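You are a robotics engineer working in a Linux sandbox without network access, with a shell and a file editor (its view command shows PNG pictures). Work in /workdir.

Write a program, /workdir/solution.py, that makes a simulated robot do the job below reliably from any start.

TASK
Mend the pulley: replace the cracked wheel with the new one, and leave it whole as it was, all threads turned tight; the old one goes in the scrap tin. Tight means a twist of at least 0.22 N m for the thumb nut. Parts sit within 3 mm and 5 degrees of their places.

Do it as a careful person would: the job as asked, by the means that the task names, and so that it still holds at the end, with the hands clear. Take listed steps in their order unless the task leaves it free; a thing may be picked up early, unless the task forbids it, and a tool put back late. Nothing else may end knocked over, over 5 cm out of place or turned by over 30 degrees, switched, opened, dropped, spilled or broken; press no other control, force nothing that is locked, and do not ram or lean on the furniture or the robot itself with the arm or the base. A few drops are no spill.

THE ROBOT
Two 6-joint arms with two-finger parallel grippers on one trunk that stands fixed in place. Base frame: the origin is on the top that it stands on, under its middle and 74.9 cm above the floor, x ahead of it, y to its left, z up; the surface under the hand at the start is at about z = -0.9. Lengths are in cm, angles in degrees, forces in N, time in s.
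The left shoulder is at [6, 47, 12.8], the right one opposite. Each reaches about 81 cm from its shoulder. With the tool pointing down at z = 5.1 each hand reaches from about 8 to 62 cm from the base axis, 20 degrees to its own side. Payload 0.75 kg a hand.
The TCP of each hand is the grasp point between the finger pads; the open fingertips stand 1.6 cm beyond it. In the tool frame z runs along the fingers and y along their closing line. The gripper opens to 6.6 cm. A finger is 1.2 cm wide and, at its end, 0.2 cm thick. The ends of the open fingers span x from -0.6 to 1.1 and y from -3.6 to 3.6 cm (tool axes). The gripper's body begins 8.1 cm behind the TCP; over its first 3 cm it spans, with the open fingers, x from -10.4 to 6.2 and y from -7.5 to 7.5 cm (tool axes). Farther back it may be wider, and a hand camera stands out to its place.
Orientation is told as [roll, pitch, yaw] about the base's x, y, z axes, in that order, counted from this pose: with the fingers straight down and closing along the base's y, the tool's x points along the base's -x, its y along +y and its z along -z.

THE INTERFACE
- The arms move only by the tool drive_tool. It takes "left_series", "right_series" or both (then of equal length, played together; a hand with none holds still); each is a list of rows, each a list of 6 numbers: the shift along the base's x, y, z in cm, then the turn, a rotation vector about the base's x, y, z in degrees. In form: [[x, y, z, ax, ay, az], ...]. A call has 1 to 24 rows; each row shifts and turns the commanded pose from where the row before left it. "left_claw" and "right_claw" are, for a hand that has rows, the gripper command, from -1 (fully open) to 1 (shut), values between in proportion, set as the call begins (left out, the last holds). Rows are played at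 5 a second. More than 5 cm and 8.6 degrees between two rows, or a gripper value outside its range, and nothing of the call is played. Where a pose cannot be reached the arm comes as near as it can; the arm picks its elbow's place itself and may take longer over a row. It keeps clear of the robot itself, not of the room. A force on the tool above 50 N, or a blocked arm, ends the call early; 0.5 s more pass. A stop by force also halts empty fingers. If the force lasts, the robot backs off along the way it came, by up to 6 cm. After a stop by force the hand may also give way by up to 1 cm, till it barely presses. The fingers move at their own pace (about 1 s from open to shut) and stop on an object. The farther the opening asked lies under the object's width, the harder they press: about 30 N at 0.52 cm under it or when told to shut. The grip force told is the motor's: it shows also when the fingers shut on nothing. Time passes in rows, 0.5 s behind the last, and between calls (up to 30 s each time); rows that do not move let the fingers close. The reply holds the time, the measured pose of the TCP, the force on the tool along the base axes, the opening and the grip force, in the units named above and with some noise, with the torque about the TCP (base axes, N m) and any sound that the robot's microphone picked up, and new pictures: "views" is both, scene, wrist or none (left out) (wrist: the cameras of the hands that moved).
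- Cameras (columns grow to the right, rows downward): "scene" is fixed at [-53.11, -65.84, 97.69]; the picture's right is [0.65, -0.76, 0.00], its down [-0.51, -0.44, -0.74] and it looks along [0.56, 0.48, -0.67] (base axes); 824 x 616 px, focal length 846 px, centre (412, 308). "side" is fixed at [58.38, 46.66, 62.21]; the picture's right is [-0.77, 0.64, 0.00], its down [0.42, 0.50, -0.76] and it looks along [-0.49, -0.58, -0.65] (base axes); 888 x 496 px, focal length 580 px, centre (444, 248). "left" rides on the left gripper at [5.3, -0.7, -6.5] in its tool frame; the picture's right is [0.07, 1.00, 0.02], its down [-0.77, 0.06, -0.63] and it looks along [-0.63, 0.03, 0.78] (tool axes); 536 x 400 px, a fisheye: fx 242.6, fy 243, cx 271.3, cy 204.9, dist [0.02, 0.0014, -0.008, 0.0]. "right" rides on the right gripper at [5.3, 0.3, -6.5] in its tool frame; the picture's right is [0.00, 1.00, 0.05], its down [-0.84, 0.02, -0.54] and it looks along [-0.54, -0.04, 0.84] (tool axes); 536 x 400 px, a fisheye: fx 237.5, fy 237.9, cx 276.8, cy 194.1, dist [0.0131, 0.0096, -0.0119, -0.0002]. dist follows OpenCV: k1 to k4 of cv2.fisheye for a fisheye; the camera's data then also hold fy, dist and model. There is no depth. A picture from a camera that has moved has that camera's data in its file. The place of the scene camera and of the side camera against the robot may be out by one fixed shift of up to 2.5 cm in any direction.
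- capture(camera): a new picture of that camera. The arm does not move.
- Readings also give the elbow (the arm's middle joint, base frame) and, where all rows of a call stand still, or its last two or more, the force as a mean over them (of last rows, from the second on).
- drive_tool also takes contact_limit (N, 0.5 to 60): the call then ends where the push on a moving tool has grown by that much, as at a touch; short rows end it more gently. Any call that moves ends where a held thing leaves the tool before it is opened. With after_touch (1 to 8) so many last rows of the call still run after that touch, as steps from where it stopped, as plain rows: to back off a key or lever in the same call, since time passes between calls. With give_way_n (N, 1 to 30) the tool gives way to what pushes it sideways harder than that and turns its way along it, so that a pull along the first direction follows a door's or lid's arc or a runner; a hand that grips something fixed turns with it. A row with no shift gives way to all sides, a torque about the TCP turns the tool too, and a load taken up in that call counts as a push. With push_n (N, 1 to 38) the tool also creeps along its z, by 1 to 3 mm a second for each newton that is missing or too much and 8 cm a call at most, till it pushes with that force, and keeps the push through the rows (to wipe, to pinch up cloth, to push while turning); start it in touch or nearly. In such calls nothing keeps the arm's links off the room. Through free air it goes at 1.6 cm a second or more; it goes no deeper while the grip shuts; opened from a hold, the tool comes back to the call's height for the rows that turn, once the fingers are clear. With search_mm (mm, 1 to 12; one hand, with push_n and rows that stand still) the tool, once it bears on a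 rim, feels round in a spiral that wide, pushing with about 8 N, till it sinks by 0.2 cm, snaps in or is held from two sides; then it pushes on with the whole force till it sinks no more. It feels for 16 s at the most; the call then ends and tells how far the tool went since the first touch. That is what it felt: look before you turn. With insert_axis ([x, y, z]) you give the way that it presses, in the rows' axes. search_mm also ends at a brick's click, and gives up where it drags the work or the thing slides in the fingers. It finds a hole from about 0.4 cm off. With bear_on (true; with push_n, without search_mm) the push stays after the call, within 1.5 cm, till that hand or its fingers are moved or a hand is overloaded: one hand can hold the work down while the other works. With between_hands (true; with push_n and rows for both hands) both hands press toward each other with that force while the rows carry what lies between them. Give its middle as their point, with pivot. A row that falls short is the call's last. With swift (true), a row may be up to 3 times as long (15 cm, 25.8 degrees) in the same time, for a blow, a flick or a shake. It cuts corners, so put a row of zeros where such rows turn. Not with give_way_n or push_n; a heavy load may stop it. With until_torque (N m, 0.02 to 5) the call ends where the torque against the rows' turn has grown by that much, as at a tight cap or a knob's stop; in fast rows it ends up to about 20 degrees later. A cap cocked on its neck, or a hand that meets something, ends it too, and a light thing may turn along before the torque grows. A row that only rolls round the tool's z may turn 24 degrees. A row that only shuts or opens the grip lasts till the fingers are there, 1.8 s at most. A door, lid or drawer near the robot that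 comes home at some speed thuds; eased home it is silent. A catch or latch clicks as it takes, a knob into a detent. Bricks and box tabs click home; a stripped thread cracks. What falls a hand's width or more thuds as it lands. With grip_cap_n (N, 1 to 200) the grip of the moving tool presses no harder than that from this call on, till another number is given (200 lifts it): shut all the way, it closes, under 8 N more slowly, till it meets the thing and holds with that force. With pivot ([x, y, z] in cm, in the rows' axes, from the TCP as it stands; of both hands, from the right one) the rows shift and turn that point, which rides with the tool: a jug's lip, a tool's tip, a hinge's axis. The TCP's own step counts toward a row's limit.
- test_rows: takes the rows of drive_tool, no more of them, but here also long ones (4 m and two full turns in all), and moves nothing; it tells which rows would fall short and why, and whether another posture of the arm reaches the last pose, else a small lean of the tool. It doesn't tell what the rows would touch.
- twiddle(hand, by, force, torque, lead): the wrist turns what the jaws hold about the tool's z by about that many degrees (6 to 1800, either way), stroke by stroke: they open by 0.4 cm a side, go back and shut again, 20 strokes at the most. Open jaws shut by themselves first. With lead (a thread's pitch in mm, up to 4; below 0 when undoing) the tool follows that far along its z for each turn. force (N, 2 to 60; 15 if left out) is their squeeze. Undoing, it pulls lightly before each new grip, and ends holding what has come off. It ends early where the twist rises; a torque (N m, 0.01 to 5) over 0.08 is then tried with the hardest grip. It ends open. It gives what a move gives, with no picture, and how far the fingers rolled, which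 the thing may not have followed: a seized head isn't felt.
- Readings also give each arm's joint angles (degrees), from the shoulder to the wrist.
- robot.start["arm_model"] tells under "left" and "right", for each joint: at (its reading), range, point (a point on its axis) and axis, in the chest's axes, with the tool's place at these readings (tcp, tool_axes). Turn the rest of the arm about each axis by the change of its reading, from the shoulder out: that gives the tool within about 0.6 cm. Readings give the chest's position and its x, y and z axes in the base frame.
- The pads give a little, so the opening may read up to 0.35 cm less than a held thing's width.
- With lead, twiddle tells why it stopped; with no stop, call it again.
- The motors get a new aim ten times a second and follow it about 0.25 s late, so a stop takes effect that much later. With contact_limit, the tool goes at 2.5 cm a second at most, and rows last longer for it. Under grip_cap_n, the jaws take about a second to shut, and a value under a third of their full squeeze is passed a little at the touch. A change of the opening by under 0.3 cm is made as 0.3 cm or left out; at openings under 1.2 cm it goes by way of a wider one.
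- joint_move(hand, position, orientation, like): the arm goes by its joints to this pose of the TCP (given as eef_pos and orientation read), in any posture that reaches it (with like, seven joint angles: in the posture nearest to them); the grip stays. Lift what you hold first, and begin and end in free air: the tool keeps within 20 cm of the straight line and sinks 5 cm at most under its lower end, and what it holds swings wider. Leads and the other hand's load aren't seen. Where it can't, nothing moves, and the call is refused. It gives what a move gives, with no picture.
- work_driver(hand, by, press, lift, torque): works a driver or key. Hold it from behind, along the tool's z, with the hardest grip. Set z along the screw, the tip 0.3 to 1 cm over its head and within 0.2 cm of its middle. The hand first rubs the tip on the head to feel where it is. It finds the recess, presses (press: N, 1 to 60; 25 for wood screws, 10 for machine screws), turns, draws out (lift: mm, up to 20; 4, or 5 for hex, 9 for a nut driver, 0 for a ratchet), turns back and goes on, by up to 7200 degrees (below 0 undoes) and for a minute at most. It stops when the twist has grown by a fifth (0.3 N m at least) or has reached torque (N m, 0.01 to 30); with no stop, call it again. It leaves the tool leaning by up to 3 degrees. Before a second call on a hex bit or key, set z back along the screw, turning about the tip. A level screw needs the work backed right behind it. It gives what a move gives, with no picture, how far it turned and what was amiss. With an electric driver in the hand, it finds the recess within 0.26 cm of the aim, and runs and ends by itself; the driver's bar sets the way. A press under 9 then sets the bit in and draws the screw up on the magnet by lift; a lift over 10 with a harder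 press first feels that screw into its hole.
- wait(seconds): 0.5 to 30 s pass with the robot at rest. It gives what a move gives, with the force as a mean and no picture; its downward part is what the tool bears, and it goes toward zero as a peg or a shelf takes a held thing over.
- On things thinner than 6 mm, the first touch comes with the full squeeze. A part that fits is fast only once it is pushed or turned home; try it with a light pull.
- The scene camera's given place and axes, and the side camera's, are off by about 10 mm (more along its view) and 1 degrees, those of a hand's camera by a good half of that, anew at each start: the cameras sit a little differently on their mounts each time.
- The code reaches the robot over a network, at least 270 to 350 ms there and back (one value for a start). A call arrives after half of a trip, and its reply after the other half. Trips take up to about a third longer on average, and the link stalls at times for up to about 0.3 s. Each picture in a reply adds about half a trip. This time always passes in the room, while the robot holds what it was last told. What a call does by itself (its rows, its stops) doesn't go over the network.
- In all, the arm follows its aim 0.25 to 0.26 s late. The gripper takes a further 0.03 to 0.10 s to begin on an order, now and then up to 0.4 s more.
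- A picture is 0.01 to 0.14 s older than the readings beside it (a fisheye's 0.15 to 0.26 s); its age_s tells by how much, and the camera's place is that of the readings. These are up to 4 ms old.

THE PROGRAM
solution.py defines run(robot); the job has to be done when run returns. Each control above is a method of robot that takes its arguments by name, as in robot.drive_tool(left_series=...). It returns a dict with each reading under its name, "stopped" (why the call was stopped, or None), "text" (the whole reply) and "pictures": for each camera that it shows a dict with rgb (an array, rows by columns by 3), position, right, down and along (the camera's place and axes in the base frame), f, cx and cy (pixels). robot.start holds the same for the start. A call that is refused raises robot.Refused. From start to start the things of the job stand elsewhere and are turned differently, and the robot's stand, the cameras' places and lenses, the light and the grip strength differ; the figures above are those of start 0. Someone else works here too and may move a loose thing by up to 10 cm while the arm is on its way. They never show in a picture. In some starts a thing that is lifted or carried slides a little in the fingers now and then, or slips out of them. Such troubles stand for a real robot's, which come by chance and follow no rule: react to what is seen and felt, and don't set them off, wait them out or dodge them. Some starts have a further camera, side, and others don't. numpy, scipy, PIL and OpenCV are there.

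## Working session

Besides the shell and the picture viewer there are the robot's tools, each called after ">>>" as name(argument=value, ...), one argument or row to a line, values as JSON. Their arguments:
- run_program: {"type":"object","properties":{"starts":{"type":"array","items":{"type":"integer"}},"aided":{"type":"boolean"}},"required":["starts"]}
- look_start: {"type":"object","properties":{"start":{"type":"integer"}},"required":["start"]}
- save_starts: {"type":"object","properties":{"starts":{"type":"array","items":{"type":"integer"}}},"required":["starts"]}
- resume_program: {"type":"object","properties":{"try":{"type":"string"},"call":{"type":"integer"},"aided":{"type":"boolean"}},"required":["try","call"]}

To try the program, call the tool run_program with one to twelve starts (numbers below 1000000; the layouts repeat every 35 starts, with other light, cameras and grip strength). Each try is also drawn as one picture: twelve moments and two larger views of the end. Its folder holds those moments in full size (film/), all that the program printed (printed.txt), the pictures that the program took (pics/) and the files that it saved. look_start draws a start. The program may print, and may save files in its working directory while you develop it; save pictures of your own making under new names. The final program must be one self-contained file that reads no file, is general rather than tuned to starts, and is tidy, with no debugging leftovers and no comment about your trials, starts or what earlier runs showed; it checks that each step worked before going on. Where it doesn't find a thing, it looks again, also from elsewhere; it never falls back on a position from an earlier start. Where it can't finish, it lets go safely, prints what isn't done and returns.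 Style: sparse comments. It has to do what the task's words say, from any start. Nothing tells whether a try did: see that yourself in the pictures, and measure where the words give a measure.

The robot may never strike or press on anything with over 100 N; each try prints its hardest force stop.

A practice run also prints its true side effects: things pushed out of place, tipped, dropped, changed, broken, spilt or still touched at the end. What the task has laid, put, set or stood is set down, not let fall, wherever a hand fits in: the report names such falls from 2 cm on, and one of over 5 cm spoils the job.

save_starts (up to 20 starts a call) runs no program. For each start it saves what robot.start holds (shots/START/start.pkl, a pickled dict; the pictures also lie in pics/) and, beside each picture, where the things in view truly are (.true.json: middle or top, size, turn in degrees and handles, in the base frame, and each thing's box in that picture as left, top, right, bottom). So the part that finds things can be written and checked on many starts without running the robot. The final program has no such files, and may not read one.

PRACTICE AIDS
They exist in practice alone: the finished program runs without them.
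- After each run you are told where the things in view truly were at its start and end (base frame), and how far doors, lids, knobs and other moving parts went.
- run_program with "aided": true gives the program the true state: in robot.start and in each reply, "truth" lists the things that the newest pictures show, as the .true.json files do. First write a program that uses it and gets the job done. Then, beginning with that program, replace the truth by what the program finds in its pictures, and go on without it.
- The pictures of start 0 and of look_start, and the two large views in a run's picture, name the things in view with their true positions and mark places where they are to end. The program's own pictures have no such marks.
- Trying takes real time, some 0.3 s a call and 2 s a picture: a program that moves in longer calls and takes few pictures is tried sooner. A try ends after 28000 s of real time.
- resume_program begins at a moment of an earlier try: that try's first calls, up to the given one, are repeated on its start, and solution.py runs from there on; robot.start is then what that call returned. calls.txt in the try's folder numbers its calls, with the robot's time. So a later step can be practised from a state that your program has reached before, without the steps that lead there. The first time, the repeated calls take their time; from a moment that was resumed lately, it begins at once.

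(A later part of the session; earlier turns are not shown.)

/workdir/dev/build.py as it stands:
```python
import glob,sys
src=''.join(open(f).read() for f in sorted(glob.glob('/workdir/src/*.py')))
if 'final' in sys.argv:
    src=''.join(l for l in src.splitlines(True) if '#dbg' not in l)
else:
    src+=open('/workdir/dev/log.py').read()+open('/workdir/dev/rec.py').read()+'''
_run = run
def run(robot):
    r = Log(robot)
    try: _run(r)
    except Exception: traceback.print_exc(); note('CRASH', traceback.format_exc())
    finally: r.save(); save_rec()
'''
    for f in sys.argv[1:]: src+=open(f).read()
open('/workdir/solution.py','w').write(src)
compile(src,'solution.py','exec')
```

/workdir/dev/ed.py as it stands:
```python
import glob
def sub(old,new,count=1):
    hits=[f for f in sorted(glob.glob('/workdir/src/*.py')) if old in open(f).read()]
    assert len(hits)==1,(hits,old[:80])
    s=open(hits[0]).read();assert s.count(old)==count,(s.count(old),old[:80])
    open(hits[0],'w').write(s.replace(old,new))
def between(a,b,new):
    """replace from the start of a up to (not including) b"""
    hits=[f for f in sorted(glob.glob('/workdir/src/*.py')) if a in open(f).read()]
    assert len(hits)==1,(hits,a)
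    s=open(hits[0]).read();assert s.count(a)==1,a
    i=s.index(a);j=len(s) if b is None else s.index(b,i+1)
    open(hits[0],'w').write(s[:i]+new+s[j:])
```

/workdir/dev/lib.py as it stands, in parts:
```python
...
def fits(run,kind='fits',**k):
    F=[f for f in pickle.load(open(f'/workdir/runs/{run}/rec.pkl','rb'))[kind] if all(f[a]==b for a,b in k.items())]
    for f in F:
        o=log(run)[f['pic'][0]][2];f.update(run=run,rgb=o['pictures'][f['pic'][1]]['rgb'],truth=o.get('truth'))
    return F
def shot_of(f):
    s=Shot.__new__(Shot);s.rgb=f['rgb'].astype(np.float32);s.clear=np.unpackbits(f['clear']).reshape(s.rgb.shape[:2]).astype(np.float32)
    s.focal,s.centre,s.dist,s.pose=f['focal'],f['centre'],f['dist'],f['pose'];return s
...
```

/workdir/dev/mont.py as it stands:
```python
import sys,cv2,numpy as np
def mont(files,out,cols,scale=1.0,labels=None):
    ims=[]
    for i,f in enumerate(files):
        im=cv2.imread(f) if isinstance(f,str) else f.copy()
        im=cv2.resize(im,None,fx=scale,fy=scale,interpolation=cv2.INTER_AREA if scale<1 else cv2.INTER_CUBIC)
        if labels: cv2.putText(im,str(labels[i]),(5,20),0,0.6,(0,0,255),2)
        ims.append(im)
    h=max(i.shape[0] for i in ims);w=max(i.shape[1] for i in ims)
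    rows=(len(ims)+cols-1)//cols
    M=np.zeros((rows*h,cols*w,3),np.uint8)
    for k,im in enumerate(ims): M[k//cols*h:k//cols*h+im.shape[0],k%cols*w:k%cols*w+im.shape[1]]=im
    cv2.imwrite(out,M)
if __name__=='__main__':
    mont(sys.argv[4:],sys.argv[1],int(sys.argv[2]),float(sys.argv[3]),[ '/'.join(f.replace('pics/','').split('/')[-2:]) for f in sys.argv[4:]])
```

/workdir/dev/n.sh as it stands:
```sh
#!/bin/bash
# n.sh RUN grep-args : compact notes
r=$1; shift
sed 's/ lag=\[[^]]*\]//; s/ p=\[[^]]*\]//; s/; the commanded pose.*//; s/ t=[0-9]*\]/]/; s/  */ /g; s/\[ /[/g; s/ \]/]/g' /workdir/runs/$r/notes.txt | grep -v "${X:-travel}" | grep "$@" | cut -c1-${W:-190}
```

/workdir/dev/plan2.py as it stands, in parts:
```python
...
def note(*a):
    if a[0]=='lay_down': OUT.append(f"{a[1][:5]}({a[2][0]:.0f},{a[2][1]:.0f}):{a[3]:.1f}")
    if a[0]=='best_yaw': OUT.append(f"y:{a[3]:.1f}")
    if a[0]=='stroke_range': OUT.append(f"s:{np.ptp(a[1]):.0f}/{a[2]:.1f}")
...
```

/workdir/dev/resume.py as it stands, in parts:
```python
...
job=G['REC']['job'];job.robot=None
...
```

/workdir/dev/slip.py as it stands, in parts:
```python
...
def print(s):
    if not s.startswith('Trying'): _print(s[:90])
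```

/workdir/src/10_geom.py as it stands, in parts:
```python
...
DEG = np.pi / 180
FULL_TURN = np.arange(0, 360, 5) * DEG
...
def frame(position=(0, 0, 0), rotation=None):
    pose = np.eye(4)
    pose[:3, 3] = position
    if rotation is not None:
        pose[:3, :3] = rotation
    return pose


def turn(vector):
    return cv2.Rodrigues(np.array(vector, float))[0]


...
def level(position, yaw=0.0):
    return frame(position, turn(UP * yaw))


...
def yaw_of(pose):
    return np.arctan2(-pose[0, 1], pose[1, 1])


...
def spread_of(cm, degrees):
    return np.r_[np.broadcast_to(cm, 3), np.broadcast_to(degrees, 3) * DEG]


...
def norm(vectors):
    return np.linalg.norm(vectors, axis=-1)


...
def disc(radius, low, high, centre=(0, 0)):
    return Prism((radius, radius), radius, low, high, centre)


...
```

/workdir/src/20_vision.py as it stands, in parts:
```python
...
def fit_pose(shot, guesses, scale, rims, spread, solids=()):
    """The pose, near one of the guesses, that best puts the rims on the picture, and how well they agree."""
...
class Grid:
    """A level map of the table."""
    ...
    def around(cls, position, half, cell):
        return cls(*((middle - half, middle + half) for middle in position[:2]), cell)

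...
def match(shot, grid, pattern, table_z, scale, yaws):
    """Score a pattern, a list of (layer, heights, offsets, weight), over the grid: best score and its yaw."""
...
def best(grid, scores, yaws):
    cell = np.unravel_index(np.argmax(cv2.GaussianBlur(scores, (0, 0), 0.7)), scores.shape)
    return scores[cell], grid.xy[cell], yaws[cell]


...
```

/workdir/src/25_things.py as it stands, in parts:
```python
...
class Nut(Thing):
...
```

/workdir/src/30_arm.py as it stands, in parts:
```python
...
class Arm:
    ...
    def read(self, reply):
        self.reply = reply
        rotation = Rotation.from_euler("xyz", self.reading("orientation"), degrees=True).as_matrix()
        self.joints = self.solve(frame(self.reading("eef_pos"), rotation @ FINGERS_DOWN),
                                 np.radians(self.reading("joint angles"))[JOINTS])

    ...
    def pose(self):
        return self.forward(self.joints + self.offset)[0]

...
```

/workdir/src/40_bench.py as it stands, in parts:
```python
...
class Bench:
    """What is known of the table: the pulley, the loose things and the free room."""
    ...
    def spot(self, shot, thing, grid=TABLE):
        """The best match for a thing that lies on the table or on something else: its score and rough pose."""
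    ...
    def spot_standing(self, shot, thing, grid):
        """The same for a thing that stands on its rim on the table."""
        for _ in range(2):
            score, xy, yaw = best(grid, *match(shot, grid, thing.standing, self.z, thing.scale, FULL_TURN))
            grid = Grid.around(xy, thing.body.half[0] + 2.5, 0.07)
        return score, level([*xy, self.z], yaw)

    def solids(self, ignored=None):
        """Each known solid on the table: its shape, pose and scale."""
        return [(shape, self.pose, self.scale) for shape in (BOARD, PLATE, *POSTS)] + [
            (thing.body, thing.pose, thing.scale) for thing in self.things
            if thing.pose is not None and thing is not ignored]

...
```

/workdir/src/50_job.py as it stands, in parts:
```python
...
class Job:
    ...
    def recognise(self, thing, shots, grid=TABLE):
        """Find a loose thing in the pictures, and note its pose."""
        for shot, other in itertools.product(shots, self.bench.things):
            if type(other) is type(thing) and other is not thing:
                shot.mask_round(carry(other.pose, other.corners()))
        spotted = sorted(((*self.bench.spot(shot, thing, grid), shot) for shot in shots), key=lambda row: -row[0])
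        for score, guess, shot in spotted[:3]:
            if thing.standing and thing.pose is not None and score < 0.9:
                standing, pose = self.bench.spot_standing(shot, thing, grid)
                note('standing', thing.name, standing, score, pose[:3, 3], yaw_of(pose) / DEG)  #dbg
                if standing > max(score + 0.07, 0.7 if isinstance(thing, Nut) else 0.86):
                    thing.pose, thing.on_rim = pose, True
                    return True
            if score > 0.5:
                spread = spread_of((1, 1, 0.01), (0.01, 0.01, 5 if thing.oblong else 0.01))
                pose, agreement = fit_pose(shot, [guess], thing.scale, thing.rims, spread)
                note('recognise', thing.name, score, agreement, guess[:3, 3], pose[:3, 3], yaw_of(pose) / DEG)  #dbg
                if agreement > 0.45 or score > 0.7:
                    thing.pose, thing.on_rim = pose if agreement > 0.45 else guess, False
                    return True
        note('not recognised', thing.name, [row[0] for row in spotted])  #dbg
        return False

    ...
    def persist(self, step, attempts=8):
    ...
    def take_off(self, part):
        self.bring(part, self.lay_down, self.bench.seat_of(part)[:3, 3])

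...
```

```bash
cd /workdir && cat dev/pic.py; python dev/pic.py 026_start242 176 178; grep -h "recognise thumb" runs/0[12]*/notes.txt | grep -v not | awk '{print $6,$7}' | sort -k2,2g | awk '$2<0.8' | tr '\n' ';'; echo;  grep -h "recognise thumb" runs/0[12]*/notes.txt | wc -l; cat dev/rec.py
```

```text
exec(open('/workdir/dev/lib.py').read())
ims=[];labs=[]
for a in sys.argv[1:]:
    if '_' in a: r=a;continue
    for c,p in log(r)[int(a)][2]['pictures'].items(): ims.append(bgr(p['rgb']));labs.append(f'{r} {a} {c}')
mont(ims,'/tmp/w.png',min(len(ims),2 if len(ims)==4 else 3),labels=labs)
0.81 0.20;0.82 0.20;0.83 0.20;0.55 0.22;0.59 0.22;0.81 0.22;0.82 0.22;0.80 0.23;0.56 0.27;0.82 0.27;0.82 0.27;0.84 0.27;0.53 0.28;0.66 0.28;0.77 0.28;0.96 0.32;0.55 0.33;0.56 0.33;0.81 0.33;0.99 0.33;1.00 0.33;0.51 0.35;0.99 0.35;0.53 0.37;1.00 0.37;1.00 0.37;1.00 0.37;0.59 0.38;0.77 0.38;0.63 0.40;0.64 0.40;0.65 0.40;1.00 0.40;0.62 0.42;1.00 0.42;1.00 0.45;0.85 0.47;0.80 0.55;0.84 0.57;0.85 0.67;0.83 0.70;1.00 0.70;0.95 0.72;0.88 0.75;0.98 0.77;1.00 0.77;
206

REC = dict(shots=[], fits=[])
def _hook():
    import sys
    def pack(shot, **k):
        return dict(pic=shot.pic, clear=np.packbits(shot.clear > 0), focal=shot.focal, centre=shot.centre, dist=shot.dist, pose=shot.pose.copy(), call=len(Log.me.log) - 1, **k)
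    init, fp, sh, look, jinit = Shot.__init__, fit_pose, Arm.shot, Job.look, Job.__init__
    def job_init(s, r):
        REC['job'] = s; jinit(s, r)
    def shot_init(s, picture, pose=None):
        init(s, picture, pose)
        s.pic = next(((i, c) for i in reversed(range(len(Log.me.log))) for c, p in (Log.me.log[i][2].get('pictures') or {}).items() if p is picture), None)
    def arm_shot(s, *a):
        shot = sh(s, *a); b = REC['job'].bench
        if b.pose is not None:
            REC['shots'] = [x for x in REC['shots'] if x['pic'] != shot.pic] + [pack(shot, bench=b.pose, scale=b.scale, held=s.held and s.held.name, masked=not s.held)]
        return shot
    def job_look(s, arm):
        shot = look(s, arm); REC['shots'][-1].update(clear=np.packbits(shot.clear > 0), masked=True)
        return shot
    def fit_pose_(shot, guesses, scale, rims, spread, *a, **k):
        r = fp(shot, guesses, scale, rims, spread, *a, **k); fr = sys._getframe(1)
        th = next((fr.f_locals[k] for k in ('thing', 'part', 'nut', 'self') if k in fr.f_locals), None)
        REC['fits'].append(pack(shot, where=fr.f_code.co_name, outer=fr.f_back.f_code.co_name, name=getattr(th, 'name', 'pulley'), seated=getattr(th, 'seated', None), guesses=guesses, scale=scale, spread=spread, result=r))
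        return r
    Shot.__init__, Arm.shot, Job.look, Job.__init__ = shot_init, arm_shot, job_look, job_init
    globals()['fit_pose'] = fit_pose_
_hook()
def save_rec(path='rec.pkl'):
    pickle.dump(dict(shots=REC['shots'], fits=REC['fits']), open(path, 'wb'))
```

View /tmp/w.png

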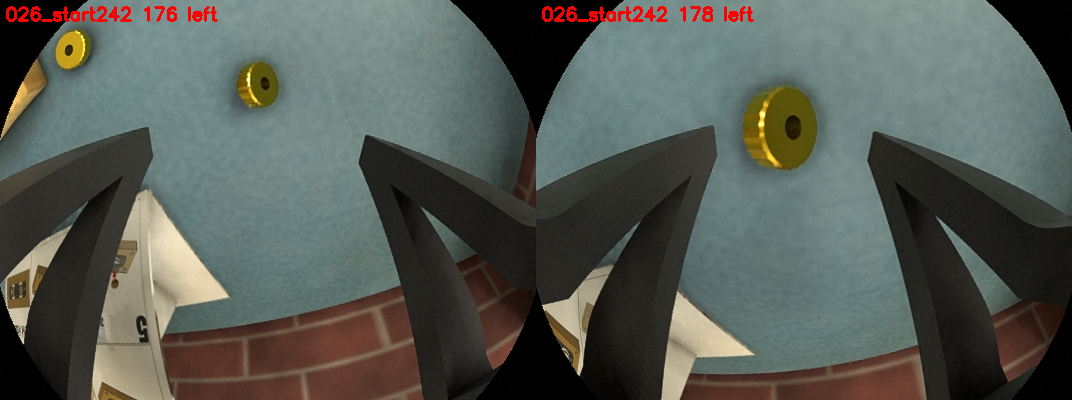

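```bash
cd /workdir && sed -n 30,50p dev/lib.py; cat > /tmp/t.py <<'E'
exec(open('/workdir/dev/lib.py').read())
for r,calls in (('026_start242',(173,176,182)),('026_start236',(204,207)),('023_start148',(167,170))):
  for f in fits(r,'shots'):
    if f['call'] in calls:
        s=shot_of(f);b=Bench();b.pose=f['bench'];n=Nut(f['scale']);n.pose=np.eye(4);b.things=[n]
        T=[t for t in f['truth'] if t['name']=='thumb nut' and 'centre' in t];T.sort(key=lambda t:norm(np.array(t['centre'][:2])-s.pose[:2,3]))
        g=Grid.around(np.array(T[0]['centre']),5,.3)
        sc,p=b.spot(s,n,g);st,q=b.spot_standing(s,n,g)
        o=[]
        for yaw in np.arange(0,360,30)*DEG:
            G=level(p[:3,3],yaw)@frame([0,.6*n.scale,.6*n.scale],turn([47*DEG,0,0]))
            P,a=fit_pose(s,[G],n.scale,n.rims,spread_of((1,1,.1),5));o.append(a)
        print(r,f['call'],T[0]['tilt'],round(sc,2),round(st,2),round(yaw_of(q)/DEG),'left=',round(np.arctan2(s.pose[0,0],-s.pose[1,0])/DEG),np.array(o))
E
python /tmp/t.py
```

```text
        o=log(run)[f['pic'][0]][2];f.update(run=run,rgb=o['pictures'][f['pic'][1]]['rgb'],truth=o.get('truth'))
    return F
def shot_of(f):
    s=Shot.__new__(Shot);s.rgb=f['rgb'].astype(np.float32);s.clear=np.unpackbits(f['clear']).reshape(s.rgb.shape[:2]).astype(np.float32)
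    s.focal,s.centre,s.dist,s.pose=f['focal'],f['centre'],f['dist'],f['pose'];return s
def draw(shot,pose,scale,rims,solids=(),zoom=3,reach=3,size=None):
    view=view_from(shot.pose,pose,scale);e=rim_edges(shot,view,rims,solids,reach)
    im=cv2.resize(bgr(shot.rgb*(0.75+0.25*shot.clear[...,None])),None,fx=zoom,fy=zoom,interpolation=cv2.INTER_CUBIC)
    allp=[]
    for prism,_,count in rims:
        xy,n=prism.outline(count);facing=np.sum((view[:2,3]-xy)*n,1)>0
        for p in shot.pixels(at_height(xy,np.where(facing,prism.low,prism.high)),view):
            allp.append(p);cv2.circle(im,tuple(((p+.5)*zoom).round().astype(int).tolist()),1,(0,0,255),-1)
    for p,m in zip(e.found,e.misses(view)): cv2.circle(im,tuple(((p+.5)*zoom).round().astype(int).tolist()),1,(0,255,0) if abs(m)<1.2 else (255,0,255),-1)
    a=np.clip((np.min(allp,0)-15)*zoom,0,None).astype(int);b=((np.max(allp,0)+15)*zoom).astype(int)
    im=im[a[1]:b[1],a[0]:b[0]]
    if size and im.size: k=size/max(im.shape[:2]);im=cv2.resize(im,None,fx=k,fy=k,interpolation=cv2.INTER_AREA if k<1 else cv2.INTER_CUBIC)
    return im
026_start242 173 52 1.0 0.93 -25 left= 157 [0.5  0.25 0.4  0.33 0.27 0.35 0.93 0.53 0.42 0.4  0.55 0.58]
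026_start242 176 52 0.96 0.82 -30 left= 164 [0.6  0.4  0.35 0.18 0.37 0.42 0.97 0.52 0.28 0.33 0.5  0.63]
026_start242 182 52 0.98 0.83 180 left= 164 [0.63 0.37 0.33 0.2  0.25 0.45 1.   0.57 0.23 0.28 0.62 0.7 ]
026_start236 204 0 0.81 0.79 -15 left= 94 [0.7  0.77 0.68 0.68 0.73 0.78 0.77 0.72 0.73 0.72 0.75 0.7 ]
026_start236 207 0 0.81 0.79 175 left= 100 [0.77 0.8  0.7  0.7  0.77 0.8  0.83 0.73 0.78 0.77 0.8  0.8 ]
023_start148 167 90 0.91 0.95 -35 left= 128 [0.37 0.33 0.22 0.3  0.47 0.58 0.35 0.3  0.35 0.32 0.43 0.42]
023_start148 170 90 0.75 0.97 -35 left= 128 [0.37 0.28 0.25 0.42 0.55 0.6  0.57 0.45 0.3  0.3  0.38 0.42]
```

```bash
cd /workdir && python - <<'E'
exec(open('dev/ed.py').read())
between('''        for score, guess, shot in spotted[:3]:''','''        note('not recognised\'''','''        spread = spread_of((1, 1, 0.01), (0.01, 0.01, 5 if thing.oblong else 0.01))
        thing.upside_down = False
        for score, guess, shot in spotted[:3]:
            pose, agreement = fit_pose(shot, [guess], thing.scale, thing.rims, spread) if score > 0.5 else (guess, 0)
            note('recognise', thing.name, score, agreement, guess[:3, 3], pose[:3, 3], yaw_of(pose) / DEG)  #dbg
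            if agreement < 0.6 and thing.standing and thing.pose is not None:
                standing = self.bench.spot_standing(shot, thing, grid, score, guess)
                if standing is not None:
                    thing.pose, thing.on_rim = standing, True
                    return True
            if agreement > 0.45 or score > 0.7:
                thing.pose, thing.on_rim = pose if agreement > 0.45 else guess, False
                return True
''')
between('''    def spot_standing(''','''    def solids(''','''    def spot_standing(self, shot, thing, grid, flat_score, flat):
        """The thing's pose if it stands on its rim, or lies tipped, rather than flat."""
        if isinstance(thing, Nut) and flat_score > 0.7:
            guesses = [level(flat[:3, 3], yaw) @ Nut.tipped for yaw in FULL_TURN[::6]]
            pose, agreement = fit_pose(shot, guesses, thing.scale, thing.rims, spread_of((1, 1, 0.1), 5))
            note('tipped', agreement, yaw_of(pose) / DEG)  #dbg
            if agreement > 0.8:
                return level([*pose[:2, 3], flat[2, 3]], yaw_of(pose))
        for _ in range(2):
            score, xy, yaw = best(grid, *match(shot, grid, thing.standing, self.z, thing.scale, FULL_TURN))
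            grid = Grid.around(xy, thing.body.half[0] + 2.5, 0.07)
        note('standing', thing.name, score, xy, yaw / DEG)  #dbg
        needed = 0.7 if isinstance(thing, Nut) else max(flat_score + 0.07, 0.86)
        return level([*xy, self.z], yaw) if score > needed else None

''')
sub('''disc(0.8, 0, 0.6))
''','''disc(0.8, 0, 0.6))
    tipped = frame([0, 0.6, 0.6], turn([47 * DEG, 0, 0]))  # at rest on the edges of knurl and collar
''')
E
cat > dev/e5.py <<'E'

def experiment(job):
    job.persist(lambda: job.take_off(job.nuts[1]))
E
python dev/resume.py 026_start242 170 dev/e5.py
```

```text
285256
```

>>> resume_program(
  try="026_start242",
  call=170,
  aided=true,
)

```text
start 242: the program ran to its end; ended at 425 s after 49 calls; force stops 0; side effects: none; picture: runs/027_start242/film.png
truly, at the start (base frame, cm): wheel middle [15.5, 14.2, 5.0], turned -89.0 degrees; wheel middle [12.4, -9.4, 0.8], turned 153.0 degrees; pulley strap middle [15.6, 9.5, 6.6], turned -89.0 degrees; thumb nut middle [15.5, 14.2, 8.0], turned -89.0 degrees; thumb nut middle [15.7, 4.7, 8.0], turned -89.0 degrees; cracked wheel middle [15.7, 4.7, 5.0], turned -89.0 degrees; scrap tin top [26.1, -11.4, 0.4], turned -93.0 degrees; leaflet middle [45.2, 8.1, 12.9], turned -88.0 degrees; scrap tin middle [26.1, -11.4, 1.4], turned -93.0 degrees
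truly, at the end (base frame, cm): wheel middle [15.5, 14.2, 5.0], turned -89.0 degrees; wheel middle [12.4, -9.4, 0.8], turned 153.0 degrees; pulley strap middle [15.6, 9.5, 6.6], turned -89.0 degrees; thumb nut middle [26.7, 20.4, 0.9], turned 164.0 degrees; thumb nut middle [20.7, 28.4, 0.9], turned -125.0 degrees; cracked wheel middle [15.7, 4.7, 5.0], turned -89.0 degrees; scrap tin top [26.1, -11.4, 0.4], turned -93.0 degrees; leaflet middle [45.2, 8.1, 12.9], turned -88.0 degrees; scrap tin middle [26.1, -11.4, 1.4], turned -93.0 degrees
```

```bash
cd /workdir && W=200 dev/n.sh 027_start242 -v "grasp "; python dev/resume.py 026_start236 201 dev/e5.py
```

```text
[0] best_yaw thumb nut [27.55 38.4 2.34 -0.08] 3.78
[3] recognise thumb nut 0.93 0.42 [29.48 40.44 -0.01] [29.75 40.7 -0.01] 0.00
[3] tipped 0.93 179.94
[3] best_yaw thumb nut [29.84 39.73 2.14 -0.05] 4.25
[6] recognise thumb nut 0.96 0.40 [29.66 40.56 -0.01] [29.79 40.68 -0.01] -180.00
[6] tipped 0.97 179.92
[13] topple roll=-8.6 F=[-5.6, 3.2, 0.7] Tz=-0.05 w=0.0 g=25.7 [([30.0, 39.1, 0.9], -38.0, 0), ([20.7, 28.4, 0.9], -125.0, 0)]
[14] best_yaw thumb nut [29.88 39.72 2.14 -0.05] 4.22
[17] recognise thumb nut 1.00 1.00 [29.7 39.05 -0.01] [29.78 39.12 -0.01] -180.00
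[19] close_on thumb nut [1. 0.58] [29.78 39.12 -0.01] [-0.05 0.09 0.14 -0. -0. -0.]
[30] down [0.02 -0.03 0.07] roll=-1.9 F=[1.4, 0.6, 3.2] Tz=0.05 w=4.7 g=0.0 
[31] shut [0.02 -0.02 0.06] 3.20 roll=-2.0 F=[1.2, 1.7, 0.3] Tz=-0.06 w=3.05 g=32.2 
[33] lay_down thumb nut [26.47 20.69 2.15 -2.21] 3.53
[46] set_down thumb nut 0.16 roll=-126.8 F=[-0.5, 1.3, 10.3] Tz=0.02 w=3.05 g=31.5 
Trying again: stopped in row 1 (left hand): the held thing left the tool; the commanded pose is now the measured one
297936
```

>>> resume_program(
  try="026_start236",
  call=201,
  aided=true,
)

```text
start 236: the program ran to its end; ended at 459 s after 37 calls; force stops 0; side effects: none; picture: runs/028_start236/film.png
truly, at the start (base frame, cm): wheel middle [0.5, 10.9, 0.6], turned 23.0 degrees; wheel middle [17.4, 1.1, 4.3], turned -86.0 degrees; pulley strap middle [17.1, 5.2, 5.6], turned -86.0 degrees; thumb nut middle [16.8, 9.4, 6.9], turned -86.0 degrees; thumb nut middle [17.4, 1.1, 6.9], turned -86.0 degrees; cracked wheel middle [16.8, 9.4, 4.3], turned -86.0 degrees; scrap tin top [5.7, -28.8, 0.3], turned 170.0 degrees; leaflet middle [41.1, 9.3, 13.3], turned -73.0 degrees; scrap tin middle [5.7, -28.8, 1.2], turned 170.0 degrees
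truly, at the end (base frame, cm): wheel middle [0.5, 10.9, 0.6], turned 23.0 degrees; wheel middle [17.4, 1.1, 4.3], turned -86.0 degrees; pulley strap middle [17.1, 5.2, 5.6], turned -86.0 degrees; thumb nut middle [19.0, 25.3, 0.6], turned 132.0 degrees; thumb nut middle [11.3, 21.3, 0.6], turned -156.0 degrees; cracked wheel middle [16.8, 9.4, 4.3], turned -86.0 degrees; scrap tin top [5.7, -28.8, 0.3], turned 170.0 degrees; leaflet middle [41.1, 9.3, 13.3], turned -73.0 degrees; scrap tin middle [5.7, -28.8, 1.2], turned 170.0 degrees
```

```bash
cd /workdir && W=200 dev/n.sh 028_start236 -v "grasp "; for r in runs/026_*; do echo $r; grep "flip" $r/notes.txt | sed 's/  */ /g; s/ p=.*roll=/ /; s/ lag=\[[^]]*\]//; s/Tz=.* g=[0-9.]*//' | cut -c1-170; done
```

```text
[0] best_yaw thumb nut [13.33 25.83 1.31 -0.26] 1.71
[3] recognise thumb nut 0.64 1.00 [11.73 24.31 -0.46] [11.8 24.16 -0.46] -180.00
[3] best_yaw thumb nut [11.82 24.08 1.69 -0.07] -0.42
[6] recognise thumb nut 0.70 1.00 [12. 24.36 -0.46] [11.81 24.14 -0.46] -180.00
[8] close_on thumb nut [0.97 0.77] [11.81 24.14 -0.46] [0.06 0.21 0.06 -0. -0. 0.]
[18] down [-0.08 0.04 0.03] roll=-4.7 F=[0.8, -1.0, 3.9] Tz=-0.02 w=4.35 g=0.0 
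[19] shut [-0.08 0.05 -0.02] 2.83 roll=-4.4 F=[0.2, -1.6, 0.4] Tz=-0.05 w=2.7 g=32.6 
[21] lay_down thumb nut [18.95 25.56 1.65 0.32] 3.56
[34] set_down thumb nut 0.08 roll=18.5 F=[2.4, 0.6, 9.6] Tz=-0.04 w=2.7 g=32.6 
runs/026_start213
[163 t=333] flip [ 0.08 -0.01 0.66] 126.0 F=[1.9, -1.2, 4.1]  [([2.5, 22.3, 0.3], -42.0, 0), ([21.6, 30.9, 0.3], -150.0, 0)]
[174 t=351] flipped [ 0.08 -0.02 1.49] 124.8 F=[-0.5, 0.1, 0.5]  [([2.1, 23.0, 1.0], -62.0, 90), ([21.6, 30.9, 0.3], -150.0, 0)]
[180 t=363] flip [ 0.13 -0.04 1.46] 125.6 F=[1.8, -1.5, 3.7]  [([2.1, 23.0, 1.0], -62.0, 90), ([21.6, 30.9, 0.3], -150.0, 0)]
[192 t=382] flipped [ 0.08 -0. 1.21] 124.8 F=[0.5, 0.8, 0.2]  [([2.8, 22.5, 0.3], -103.0, 180), ([21.6, 30.9, 0.3], -150.0, 0)]
[239 t=457] flip [ 0.08 -0.08 0.86] 125.4 F=[5.8, 3.3, 14.3]  [([2.8, 22.7, 0.3], 52.0, 180), ([21.6, 30.9, 0.3], -150.0, 0)]
[250 t=475] flipped [0.13 0.02 1.47] 124.4 F=[-2.2, -2.8, -2.9]  [([0.2, 20.6, 0.3], -158.0, 0), ([21.6, 30.9, 0.3], -150.0, 0)]
[257 t=488] flip [ 0.13 -0.02 1.47] 125.2 F=[0.5, -0.7, 4.6]  [([0.2, 20.6, 0.3], -158.0, 0), ([21.6, 30.9, 0.3], -150.0, 0)]
runs/026_start215
[164 t=334] flip [0.16 0.04 0.66] 65.4 F=[1.9, 0.2, 2.5]  [([29.8, 41.0, -0.1], -16.0, 0), ([19.4, 28.6, -0.1], -148.0, 0)]
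[174 t=351] flipped [ 0.07 -0.11 1.9 ] 64.9 F=[-0.1, -1.3, -4.6]  [([30.2, 40.7, 0.5], -36.0, 90), ([19.4, 28.6, -0.1], -148.0, 0)]
[181 t=364] flip [-0.02 0.07 1.56] 64.9 F=[1.8, -0.1, 3.6]  [([30.2, 40.7, 0.5], -36.0, 90), ([19.4, 28.6, -0.1], -148.0, 0)]
[193 t=383] flipped [ 0.06 -0.11 1.32] 64.1 F=[-0.8, -2.2, -3.0]  []
[239 t=454] flip [-0.08 0.06 0.92] 65.1 F=[1.1, 1.2, 10.0]  []
[249 t=472] flipped [ 0.24 -0.09 1.9 ] 64.0 F=[0.8, -3.1, -5.0]  [([30.1, 41.1, 0.6], -38.0, 90), ([19.4, 28.6, -0.1], -148.0, 0)]
[256 t=484] flip [0.18 0.06 1.61] 64.6 F=[1.9, 2.1, 2.6]  [([29.9, 41.2, 0.5], -39.0, 90), ([19.4, 28.6, -0.1], -148.0, 0)]
[268 t=504] flipped [-0.05 -0.08 1.31] 63.8 F=[2.0, -2.8, -3.8]  [([29.8, 41.0, -0.1], -83.0, 0), ([19.4, 28.6, -0.1], -148.0, 0)]
runs/026_start219
[169 t=327] flip [-0.03 0.03 0.84] 106.8 F=[-0.6, 4.2, 14.2]  [([25.7, 38.2, 0.3], 7.0, 0), ([20.4, 28.7, 0.3], -163.0, 0)]
[178 t=342] flipped [0.05 0.02 2.12] 105.7 F=[1.9, -2.6, -2.9]  [([25.8, 38.6, 0.9], -5.0, 90), ([20.4, 28.7, 0.3], -163.0, 0)]
[185 t=354] flip [0.03 0.03 1.46] 106.2 F=[0.1, 0.7, 3.5]  [([25.8, 38.6, 0.9], -5.0, 90), ([20.4, 28.7, 0.3], -163.0, 0)]
[198 t=374] flipped [-0.04 0.04 1.23] 105.4 F=[-1.6, 0.3, -3.5]  []
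[244 t=445] flip [-0.07 0.04 0.79] 105.7 F=[0.0, 2.1, 7.8]  [([25.9, 38.7, 0.3], 149.0, 180), ([20.4, 28.7, 0.3], -163.0, 0)]
[255 t=462] flipped [0.13 0.17 1.67] 103.9 F=[1.6, -3.0, -1.9]  [([25.1, 37.1, 0.3], -176.0, 0), ([20.4, 28.7, 0.3], -163.0, 0)]
[262 t=474] flip [-0.03 0.11 1.35] 105.0 F=[0.6, 1.7, 4.1]  [([25.1, 37.1, 0.3], -176.0, 0), ([20.4, 28.7, 0.3], -163.0, 0)]
runs/026_start222
[151 t=307] flip [-0.01 0.12 0.62] -125.1 F=[-1.0, -0.3, 7.6]  [([17.4, 28.1, 0.1], 154.0, 0), ([26.4, 13.2, 0.1], -156.0, 0)]
[163 t=327] flipped [-0.06 -0.09 1.22] -124.5 F=[0.1, 0.5, 0.2]  [([17.3, 27.7, 0.8], -93.0, 90), ([26.4, 13.2, 0.1], -156.0, 0)]
[170 t=340] flip [-0.07 -0.06 1.44] -124.3 F=[0.5, -1.3, 3.3]  [([17.3, 27.5, 0.8], -94.0, 90), ([26.4, 13.2, 0.1], -156.0, 0)]
[183 t=360] flipped [-0.06 0.01 1.01] -123.7 F=[2.2, -1.6, -1.7]  [([17.0, 28.3, 0.1], -9.0, 180), ([26.4, 13.2, 0.1], -156.0, 0)]
[229 t=432] flip [-0.11 0.02 0.95] -125.3 F=[-5.8, 1.9, 15.3]  [([17.2, 27.5, 0.1], -131.0, 180), ([26.4, 13.2, 0.1], -156.0, 0)]
[240 t=450] flipped [-0.03 0.07 1.66] -124.6 F=[1.9, -0.1, -2.4]  [([19.2, 28.0, 0.1], -47.0, 0), ([26.4, 13.2, 0.1], -156.0, 0)]
[246 t=462] flip [-0.07 0.1 1.45] -124.8 F=[0.4, 0.4, 3.3]  [([19.2, 28.0, 0.1], -47.0, 0), ([26.4, 13.2, 0.1], -156.0, 0)]
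runs/026_start223
[175 t=352] flip [-0.07 -0.07 0.68] -126.1 F=[-0.6, -1.2, 6.1]  [([27.7, 32.9, 0.1], 88.0, 0), ([21.1, 24.5, 0.1], 156.0, 0)]
[185 t=369] flipped [ 0.17 -0.14 1.88] -125.3 F=[4.5, -0.9, -1.6]  [([27.6, 33.3, 0.8], 109.0, 90), ([21.1, 24.5, 0.1], 156.0, 0)]
[192 t=381] flip [-0.13 -0.14 1.49] -125.9 F=[0.9, -1.5, 3.8]  [([27.7, 33.1, 0.8], 109.0, 90), ([21.1, 24.5, 0.1], 156.0, 0)]
[204 t=400] flipped [ 0.18 -0.08 1.31] -124.9 F=[-0.4, -1.0, -1.4]  []
[248 t=469] flip [-0.1 -0.07 0.82] -124.8 F=[-1.9, -0.5, 11.0]  [([27.0, 33.5, 0.1], -13.0, 180), ([21.1, 24.5, 0.1], 156.0, 0)]
[258 t=486] flipped [ 0.24 -0.06 1.81] -124.4 F=[2.1, -0.6, -2.0]  [([29.0, 35.6, 0.1], -99.0, 0), ([21.1, 24.5, 0.1], 156.0, 0)]
[264 t=497] flip [-0.13 0.05 1.57] -124.6 F=[0.2, -1.1, 3.4]  [([29.0, 35.6, 0.1], -99.0, 0), ([21.1, 24.5, 0.1], 156.0, 0)]
runs/026_start232
[165 t=339] flip [0. 0.08 0.58] 65.8 F=[-0.9, 0.5, 4.5]  [([16.7, 26.4, 0.6], -71.0, 0), ([14.7, -15.9, 0.6], -135.0, 0)]
[177 t=360] flipped [ 0.07 -0.2 1.49] 64.7 F=[-1.8, -2.8, -3.1]  [([16.8, 26.3, 1.3], -87.0, 90), ([14.7, -15.9, 0.6], -135.0, 0)]
[184 t=372] flip [0.05 0.06 1.49] 65.1 F=[1.3, -0.7, 2.5]  [([16.8, 26.3, 1.3], -87.0, 90), ([14.7, -15.9, 0.6], -135.0, 0)]
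[197 t=392] flipped [-0.08 -0.01 1.01] 64.8 F=[-1.3, 0.6, -6.0]  []
[242 t=463] flip [0.04 0.08 0.84] 64.7 F=[1.3, 0.1, 6.6]  [([17.6, 26.6, 0.6], -29.0, 180), ([14.7, -15.9, 0.6], -135.0, 0)]
[253 t=482] flipped [-0.05 -0.28 1.69] 64.8 F=[-0.6, 0.2, -4.1]  [([14.0, 26.3, 0.6], -136.0, 0), ([14.7, -15.9, 0.6], -135.0, 0)]
[259 t=494] flip [-0.07 0.07 1.5 ] 65.4 F=[-0.1, -0.9, 3.6]  [([14.0, 26.3, 0.6], -136.0, 0), ([14.7, -15.9, 0.6], -135.0, 0)]
runs/026_start233
[163 t=336] flip [-0.16 -0.17 0.82] 65.5 F=[-3.3, -4.1, 8.2]  [([30.3, -14.9, 0.3], 13.0, 0), ([31.2, -25.3, 0.3], 64.0, 0)]
[174 t=354] flipped [ 0.23 -0.05 1.54] 65.5 F=[-1.9, -1.6, -2.2]  [([30.3, -14.9, 0.3], 13.0, 0), ([31.9, -25.1, 1.0], 17.0, 90)]
[181 t=367] flip [0.03 0.06 1.53] 66.0 F=[1.8, 0.7, 3.4]  [([30.3, -14.9, 0.3], 13.0, 0), ([30.8, -25.5, 1.0], 17.0, 90)]
[193 t=386] flipped [ 0.19 -0.01 1.33] 65.3 F=[-2.3, -2.1, -1.3]  [([30.3, -14.9, 0.3], 13.0, 0), ([31.6, -25.0, 0.3], -55.0, 180)]
[239 t=459] flip [-0.04 0.01 0.91] 64.8 F=[-0.7, 0.1, 8.7]  [([30.3, -14.9, 0.3], 13.0, 0), ([31.0, -24.8, 0.3], 4.0, 180)]
[289 t=538] flip [-0.19 -0.06 0.93] 64.1 F=[1.5, 3.3, 8.2]  [([30.3, -14.9, 0.3], 13.0, 0), ([30.3, -25.5, 0.3], 61.0, 180)]
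[301 t=558] flipped [0.11 0.04 1.41] 63.3 F=[2.0, 0.5, -1.5]  [([30.3, -14.9, 0.3], 13.0, 0), ([31.2, -27.6, 0.3], -30.0, 0)]
[308 t=571] flip [-0.02 0.05 1.49] 64.1 F=[0.3, 0.2, 2.4]  [([30.3, -14.9, 0.3], 13.0, 0), ([31.2, -27.6, 0.3], -30.0, 0)]
runs/026_start236
[183 t=368] flip [-0.04 0.06 1.14] -69.1 F=[-1.3, 0.0, 9.6]  [([14.1, 26.2, 0.6], 77.0, 0), ([11.4, 21.5, 0.6], -156.0, 0)]
[191 t=383] flipped [ 0.21 -0.31 2.58] -67.6 F=[0.6, 0.3, -0.4]  [([12.4, 24.0, 0.6], 90.0, 0), ([11.4, 21.5, 0.6], -156.0, 0)]
[198 t=396] flip [0. 0.02 1.36] -68.2 F=[-0.6, -2.1, 2.6]  [([12.4, 24.0, 0.6], 90.0, 0), ([11.4, 21.5, 0.6], -156.0, 0)]
runs/026_start240
[161 t=325] flip [-0.04 0. 0.67] 65.6 F=[1.5, -0.4, 2.8]  [([27.5, 43.3, 0.7], -26.0, 0), ([17.9, 28.2, 0.7], -129.0, 0)]
[173 t=344] flipped [0.03 0.07 1.55] 65.0 F=[0.0, -1.7, -4.5]  [([27.4, 43.3, 1.4], -35.0, 90), ([17.9, 28.2, 0.7], -129.0, 0)]
[180 t=357] flip [-0.09 -0.02 1.47] 65.9 F=[0.2, -0.5, 3.8]  [([27.4, 43.3, 1.4], -35.0, 90), ([17.9, 28.2, 0.7], -129.0, 0)]
[192 t=376] flipped [0.1 0.07 1.21] 64.6 F=[-0.4, 1.2, 0.1]  []
[238 t=444] flip [-0.03 0.05 0.99] 65.5 F=[-1.7, 1.2, 14.3]  [([27.5, 43.5, 0.7], 13.0, 180), ([17.9, 28.2, 0.7], -129.0, 0)]
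[249 t=462] flipped [-0.03 0.08 1.79] 64.7 F=[0.0, -1.4, -4.8]  [([25.8, 41.2, 0.7], -79.0, 0), ([17.9, 28.2, 0.7], -129.0, 0)]
[255 t=474] flip [-0.01 -0.04 1.58] 65.5 F=[2.3, 0.2, 3.2]  [([25.8, 41.2, 0.7], -79.0, 0), ([17.9, 28.2, 0.7], -129.0, 0)]
runs/026_start242
[151 t=313] flip [-0.04 -0.13 0.64] -66.0 F=[-0.5, -1.5, 3.9]  [([27.7, 38.6, 0.9], -121.0, 0), ([20.7, 28.4, 0.9], -125.0, 0)]
[161 t=330] flipped [0.32 0.03 2.08] -64.9 F=[0.3, 1.5, -4.9]  [([27.3, 39.0, 1.6], -176.0, 90), ([20.7, 28.4, 0.9], -125.0, 0)]
[167 t=342] flip [-0.03 -0.02 1.54] -65.5 F=[0.9, 0.0, 3.4]  [([30.0, 40.3, 1.3], -31.0, 49), ([20.7, 28.4, 0.9], -125.0, 0)]
```

```bash
cd /workdir && cat dev/tight.py; python dev/tight.py '022_*' | cut -c1-220 | head -30; python dev/build.py
```

```text
exec(open('/workdir/dev/lib.py').read())
import re
for r in runs(sys.argv[1]):
    L=log(r)
    for l in open(f'/workdir/runs/{r}/notes.txt'):
        if ' twists ' in l:
            c=int(l[1:].split()[0]);h='left' if 'left_series' in L[c][1] else 'right';p=np.array(L[c][2][h+'_eef_pos'][:2])
            def yaw(i):
                T=[t for t in L[i][2].get('truth',[]) if t['name']=='thumb nut' and norm(t['centre'][:2]-p)<2];return int(T[0]['yaw']) if T else None
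            a=max(i for i in range(c+1) if h+"_claw" in L[i][1])
            print(r[9:],c,p.round(),yaw(a-1),"turned",(yaw(a-1)-yaw(c+1)+180)%360-180,[L[i][2][h+"_wrist_torque"][2] for i in range(a+1,c+1)])
100 594 [16.  4.] -148 turned 7 [0.29, 0.35, 0.36, 0.41, 0.31, 0.28, 0.26, 0.23, 0.15, 0.24, 0.34, 0.47, 0.49, 0.56]
100 613 [17. 13.] -129 turned 0 [0.36, 0.5, 0.59]
100 644 [16.  4.] -155 turned 2 [0.53, 0.47, 0.42, 0.34, 0.37, 0.31, 0.3, 0.3, 0.26, 0.17, 0.19, 0.25, 0.37, 0.47, 0.58]
100 664 [17. 12.] -129 turned 0 [0.28, 0.42, 0.5, 0.59]
102 619 [16.  4.] 8 turned 6 [0.31, 0.35, 0.49, 0.5]
102 637 [16. 14.] 70 turned 0 [0.54, 0.56]
102 654 [16.  4.] 2 turned 1 [0.54]
102 671 [16. 14.] 70 turned 0 [0.58]
103 622 [ 18. -11.] -138 turned 10 [0.19, 0.25, 0.29, 0.32, 0.41, 0.39, 0.46, 0.41, 0.49, 0.59]
103 647 [17. -2.] -110 turned 1 [0.28, 0.21, 0.19, 0.15, 0.28, 0.31, 0.54, 0.56]
103 674 [ 18. -11.] -148 turned 1 [0.32, 0.33, 0.28, 0.2, 0.24, 0.15, 0.25, 0.37, 0.45, 0.48, 0.56]
103 699 [17. -2.] -111 turned 1 [0.31, 0.25, 0.23, 0.15, 0.23, 0.36, 0.42, 0.51, 0.55]
104 633 [15.  6.] -129 turned 4 [0.36, 0.46, 0.53]
104 650 [14. 15.] -165 turned 0 [0.62]
104 667 [15.  6.] -133 turned 1 [0.55]
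104 684 [14. 15.] -165 turned 0 [0.6]
22 652 [18. -0.] -140 turned 8 [0.26, 0.21, 0.2, 0.13, 0.24, 0.27, 0.37, 0.4, 0.43, 0.51, 0.57]
22 674 [17.  8.] 167 turned 1 [0.18, 0.28, 0.36, 0.48, 0.55]
22 703 [18. -0.] -148 turned 1 [0.41, 0.37, 0.37, 0.33, 0.33, 0.29, 0.21, 0.15, 0.24, 0.37, 0.53, 0.56]
22 725 [17.  8.] 166 turned 0 [0.13, 0.28, 0.34, 0.53, 0.6]
80 634 [19.  1.] 81 turned 4 [0.43, 0.47, 0.55]
80 655 [18. 11.] 76 turned 0 [0.35, 0.28, 0.32, 0.45, 0.61]
80 678 [19.  1.] 77 turned 2 [0.27, 0.43, 0.48, 0.63]
80 699 [18. 11.] 76 turned 0 [0.36, 0.21, 0.32, 0.4, 0.62]
93 577 [ 16. -15.] -127 turned 9 [0.3, 0.31, 0.38, 0.43, 0.53]
93 594 [16. -6.] -127 turned 1 [0.63]
93 612 [ 16. -15.] -136 turned 1 [0.47, 0.59]
93 629 [16. -6.] -128 turned 1 [0.56]
95 539 [16.  6.] 146 turned 8 [0.28, 0.37, 0.45, 0.5, 0.59]
95 556 [15. 15.] -66 turned 0 [0.62]
```

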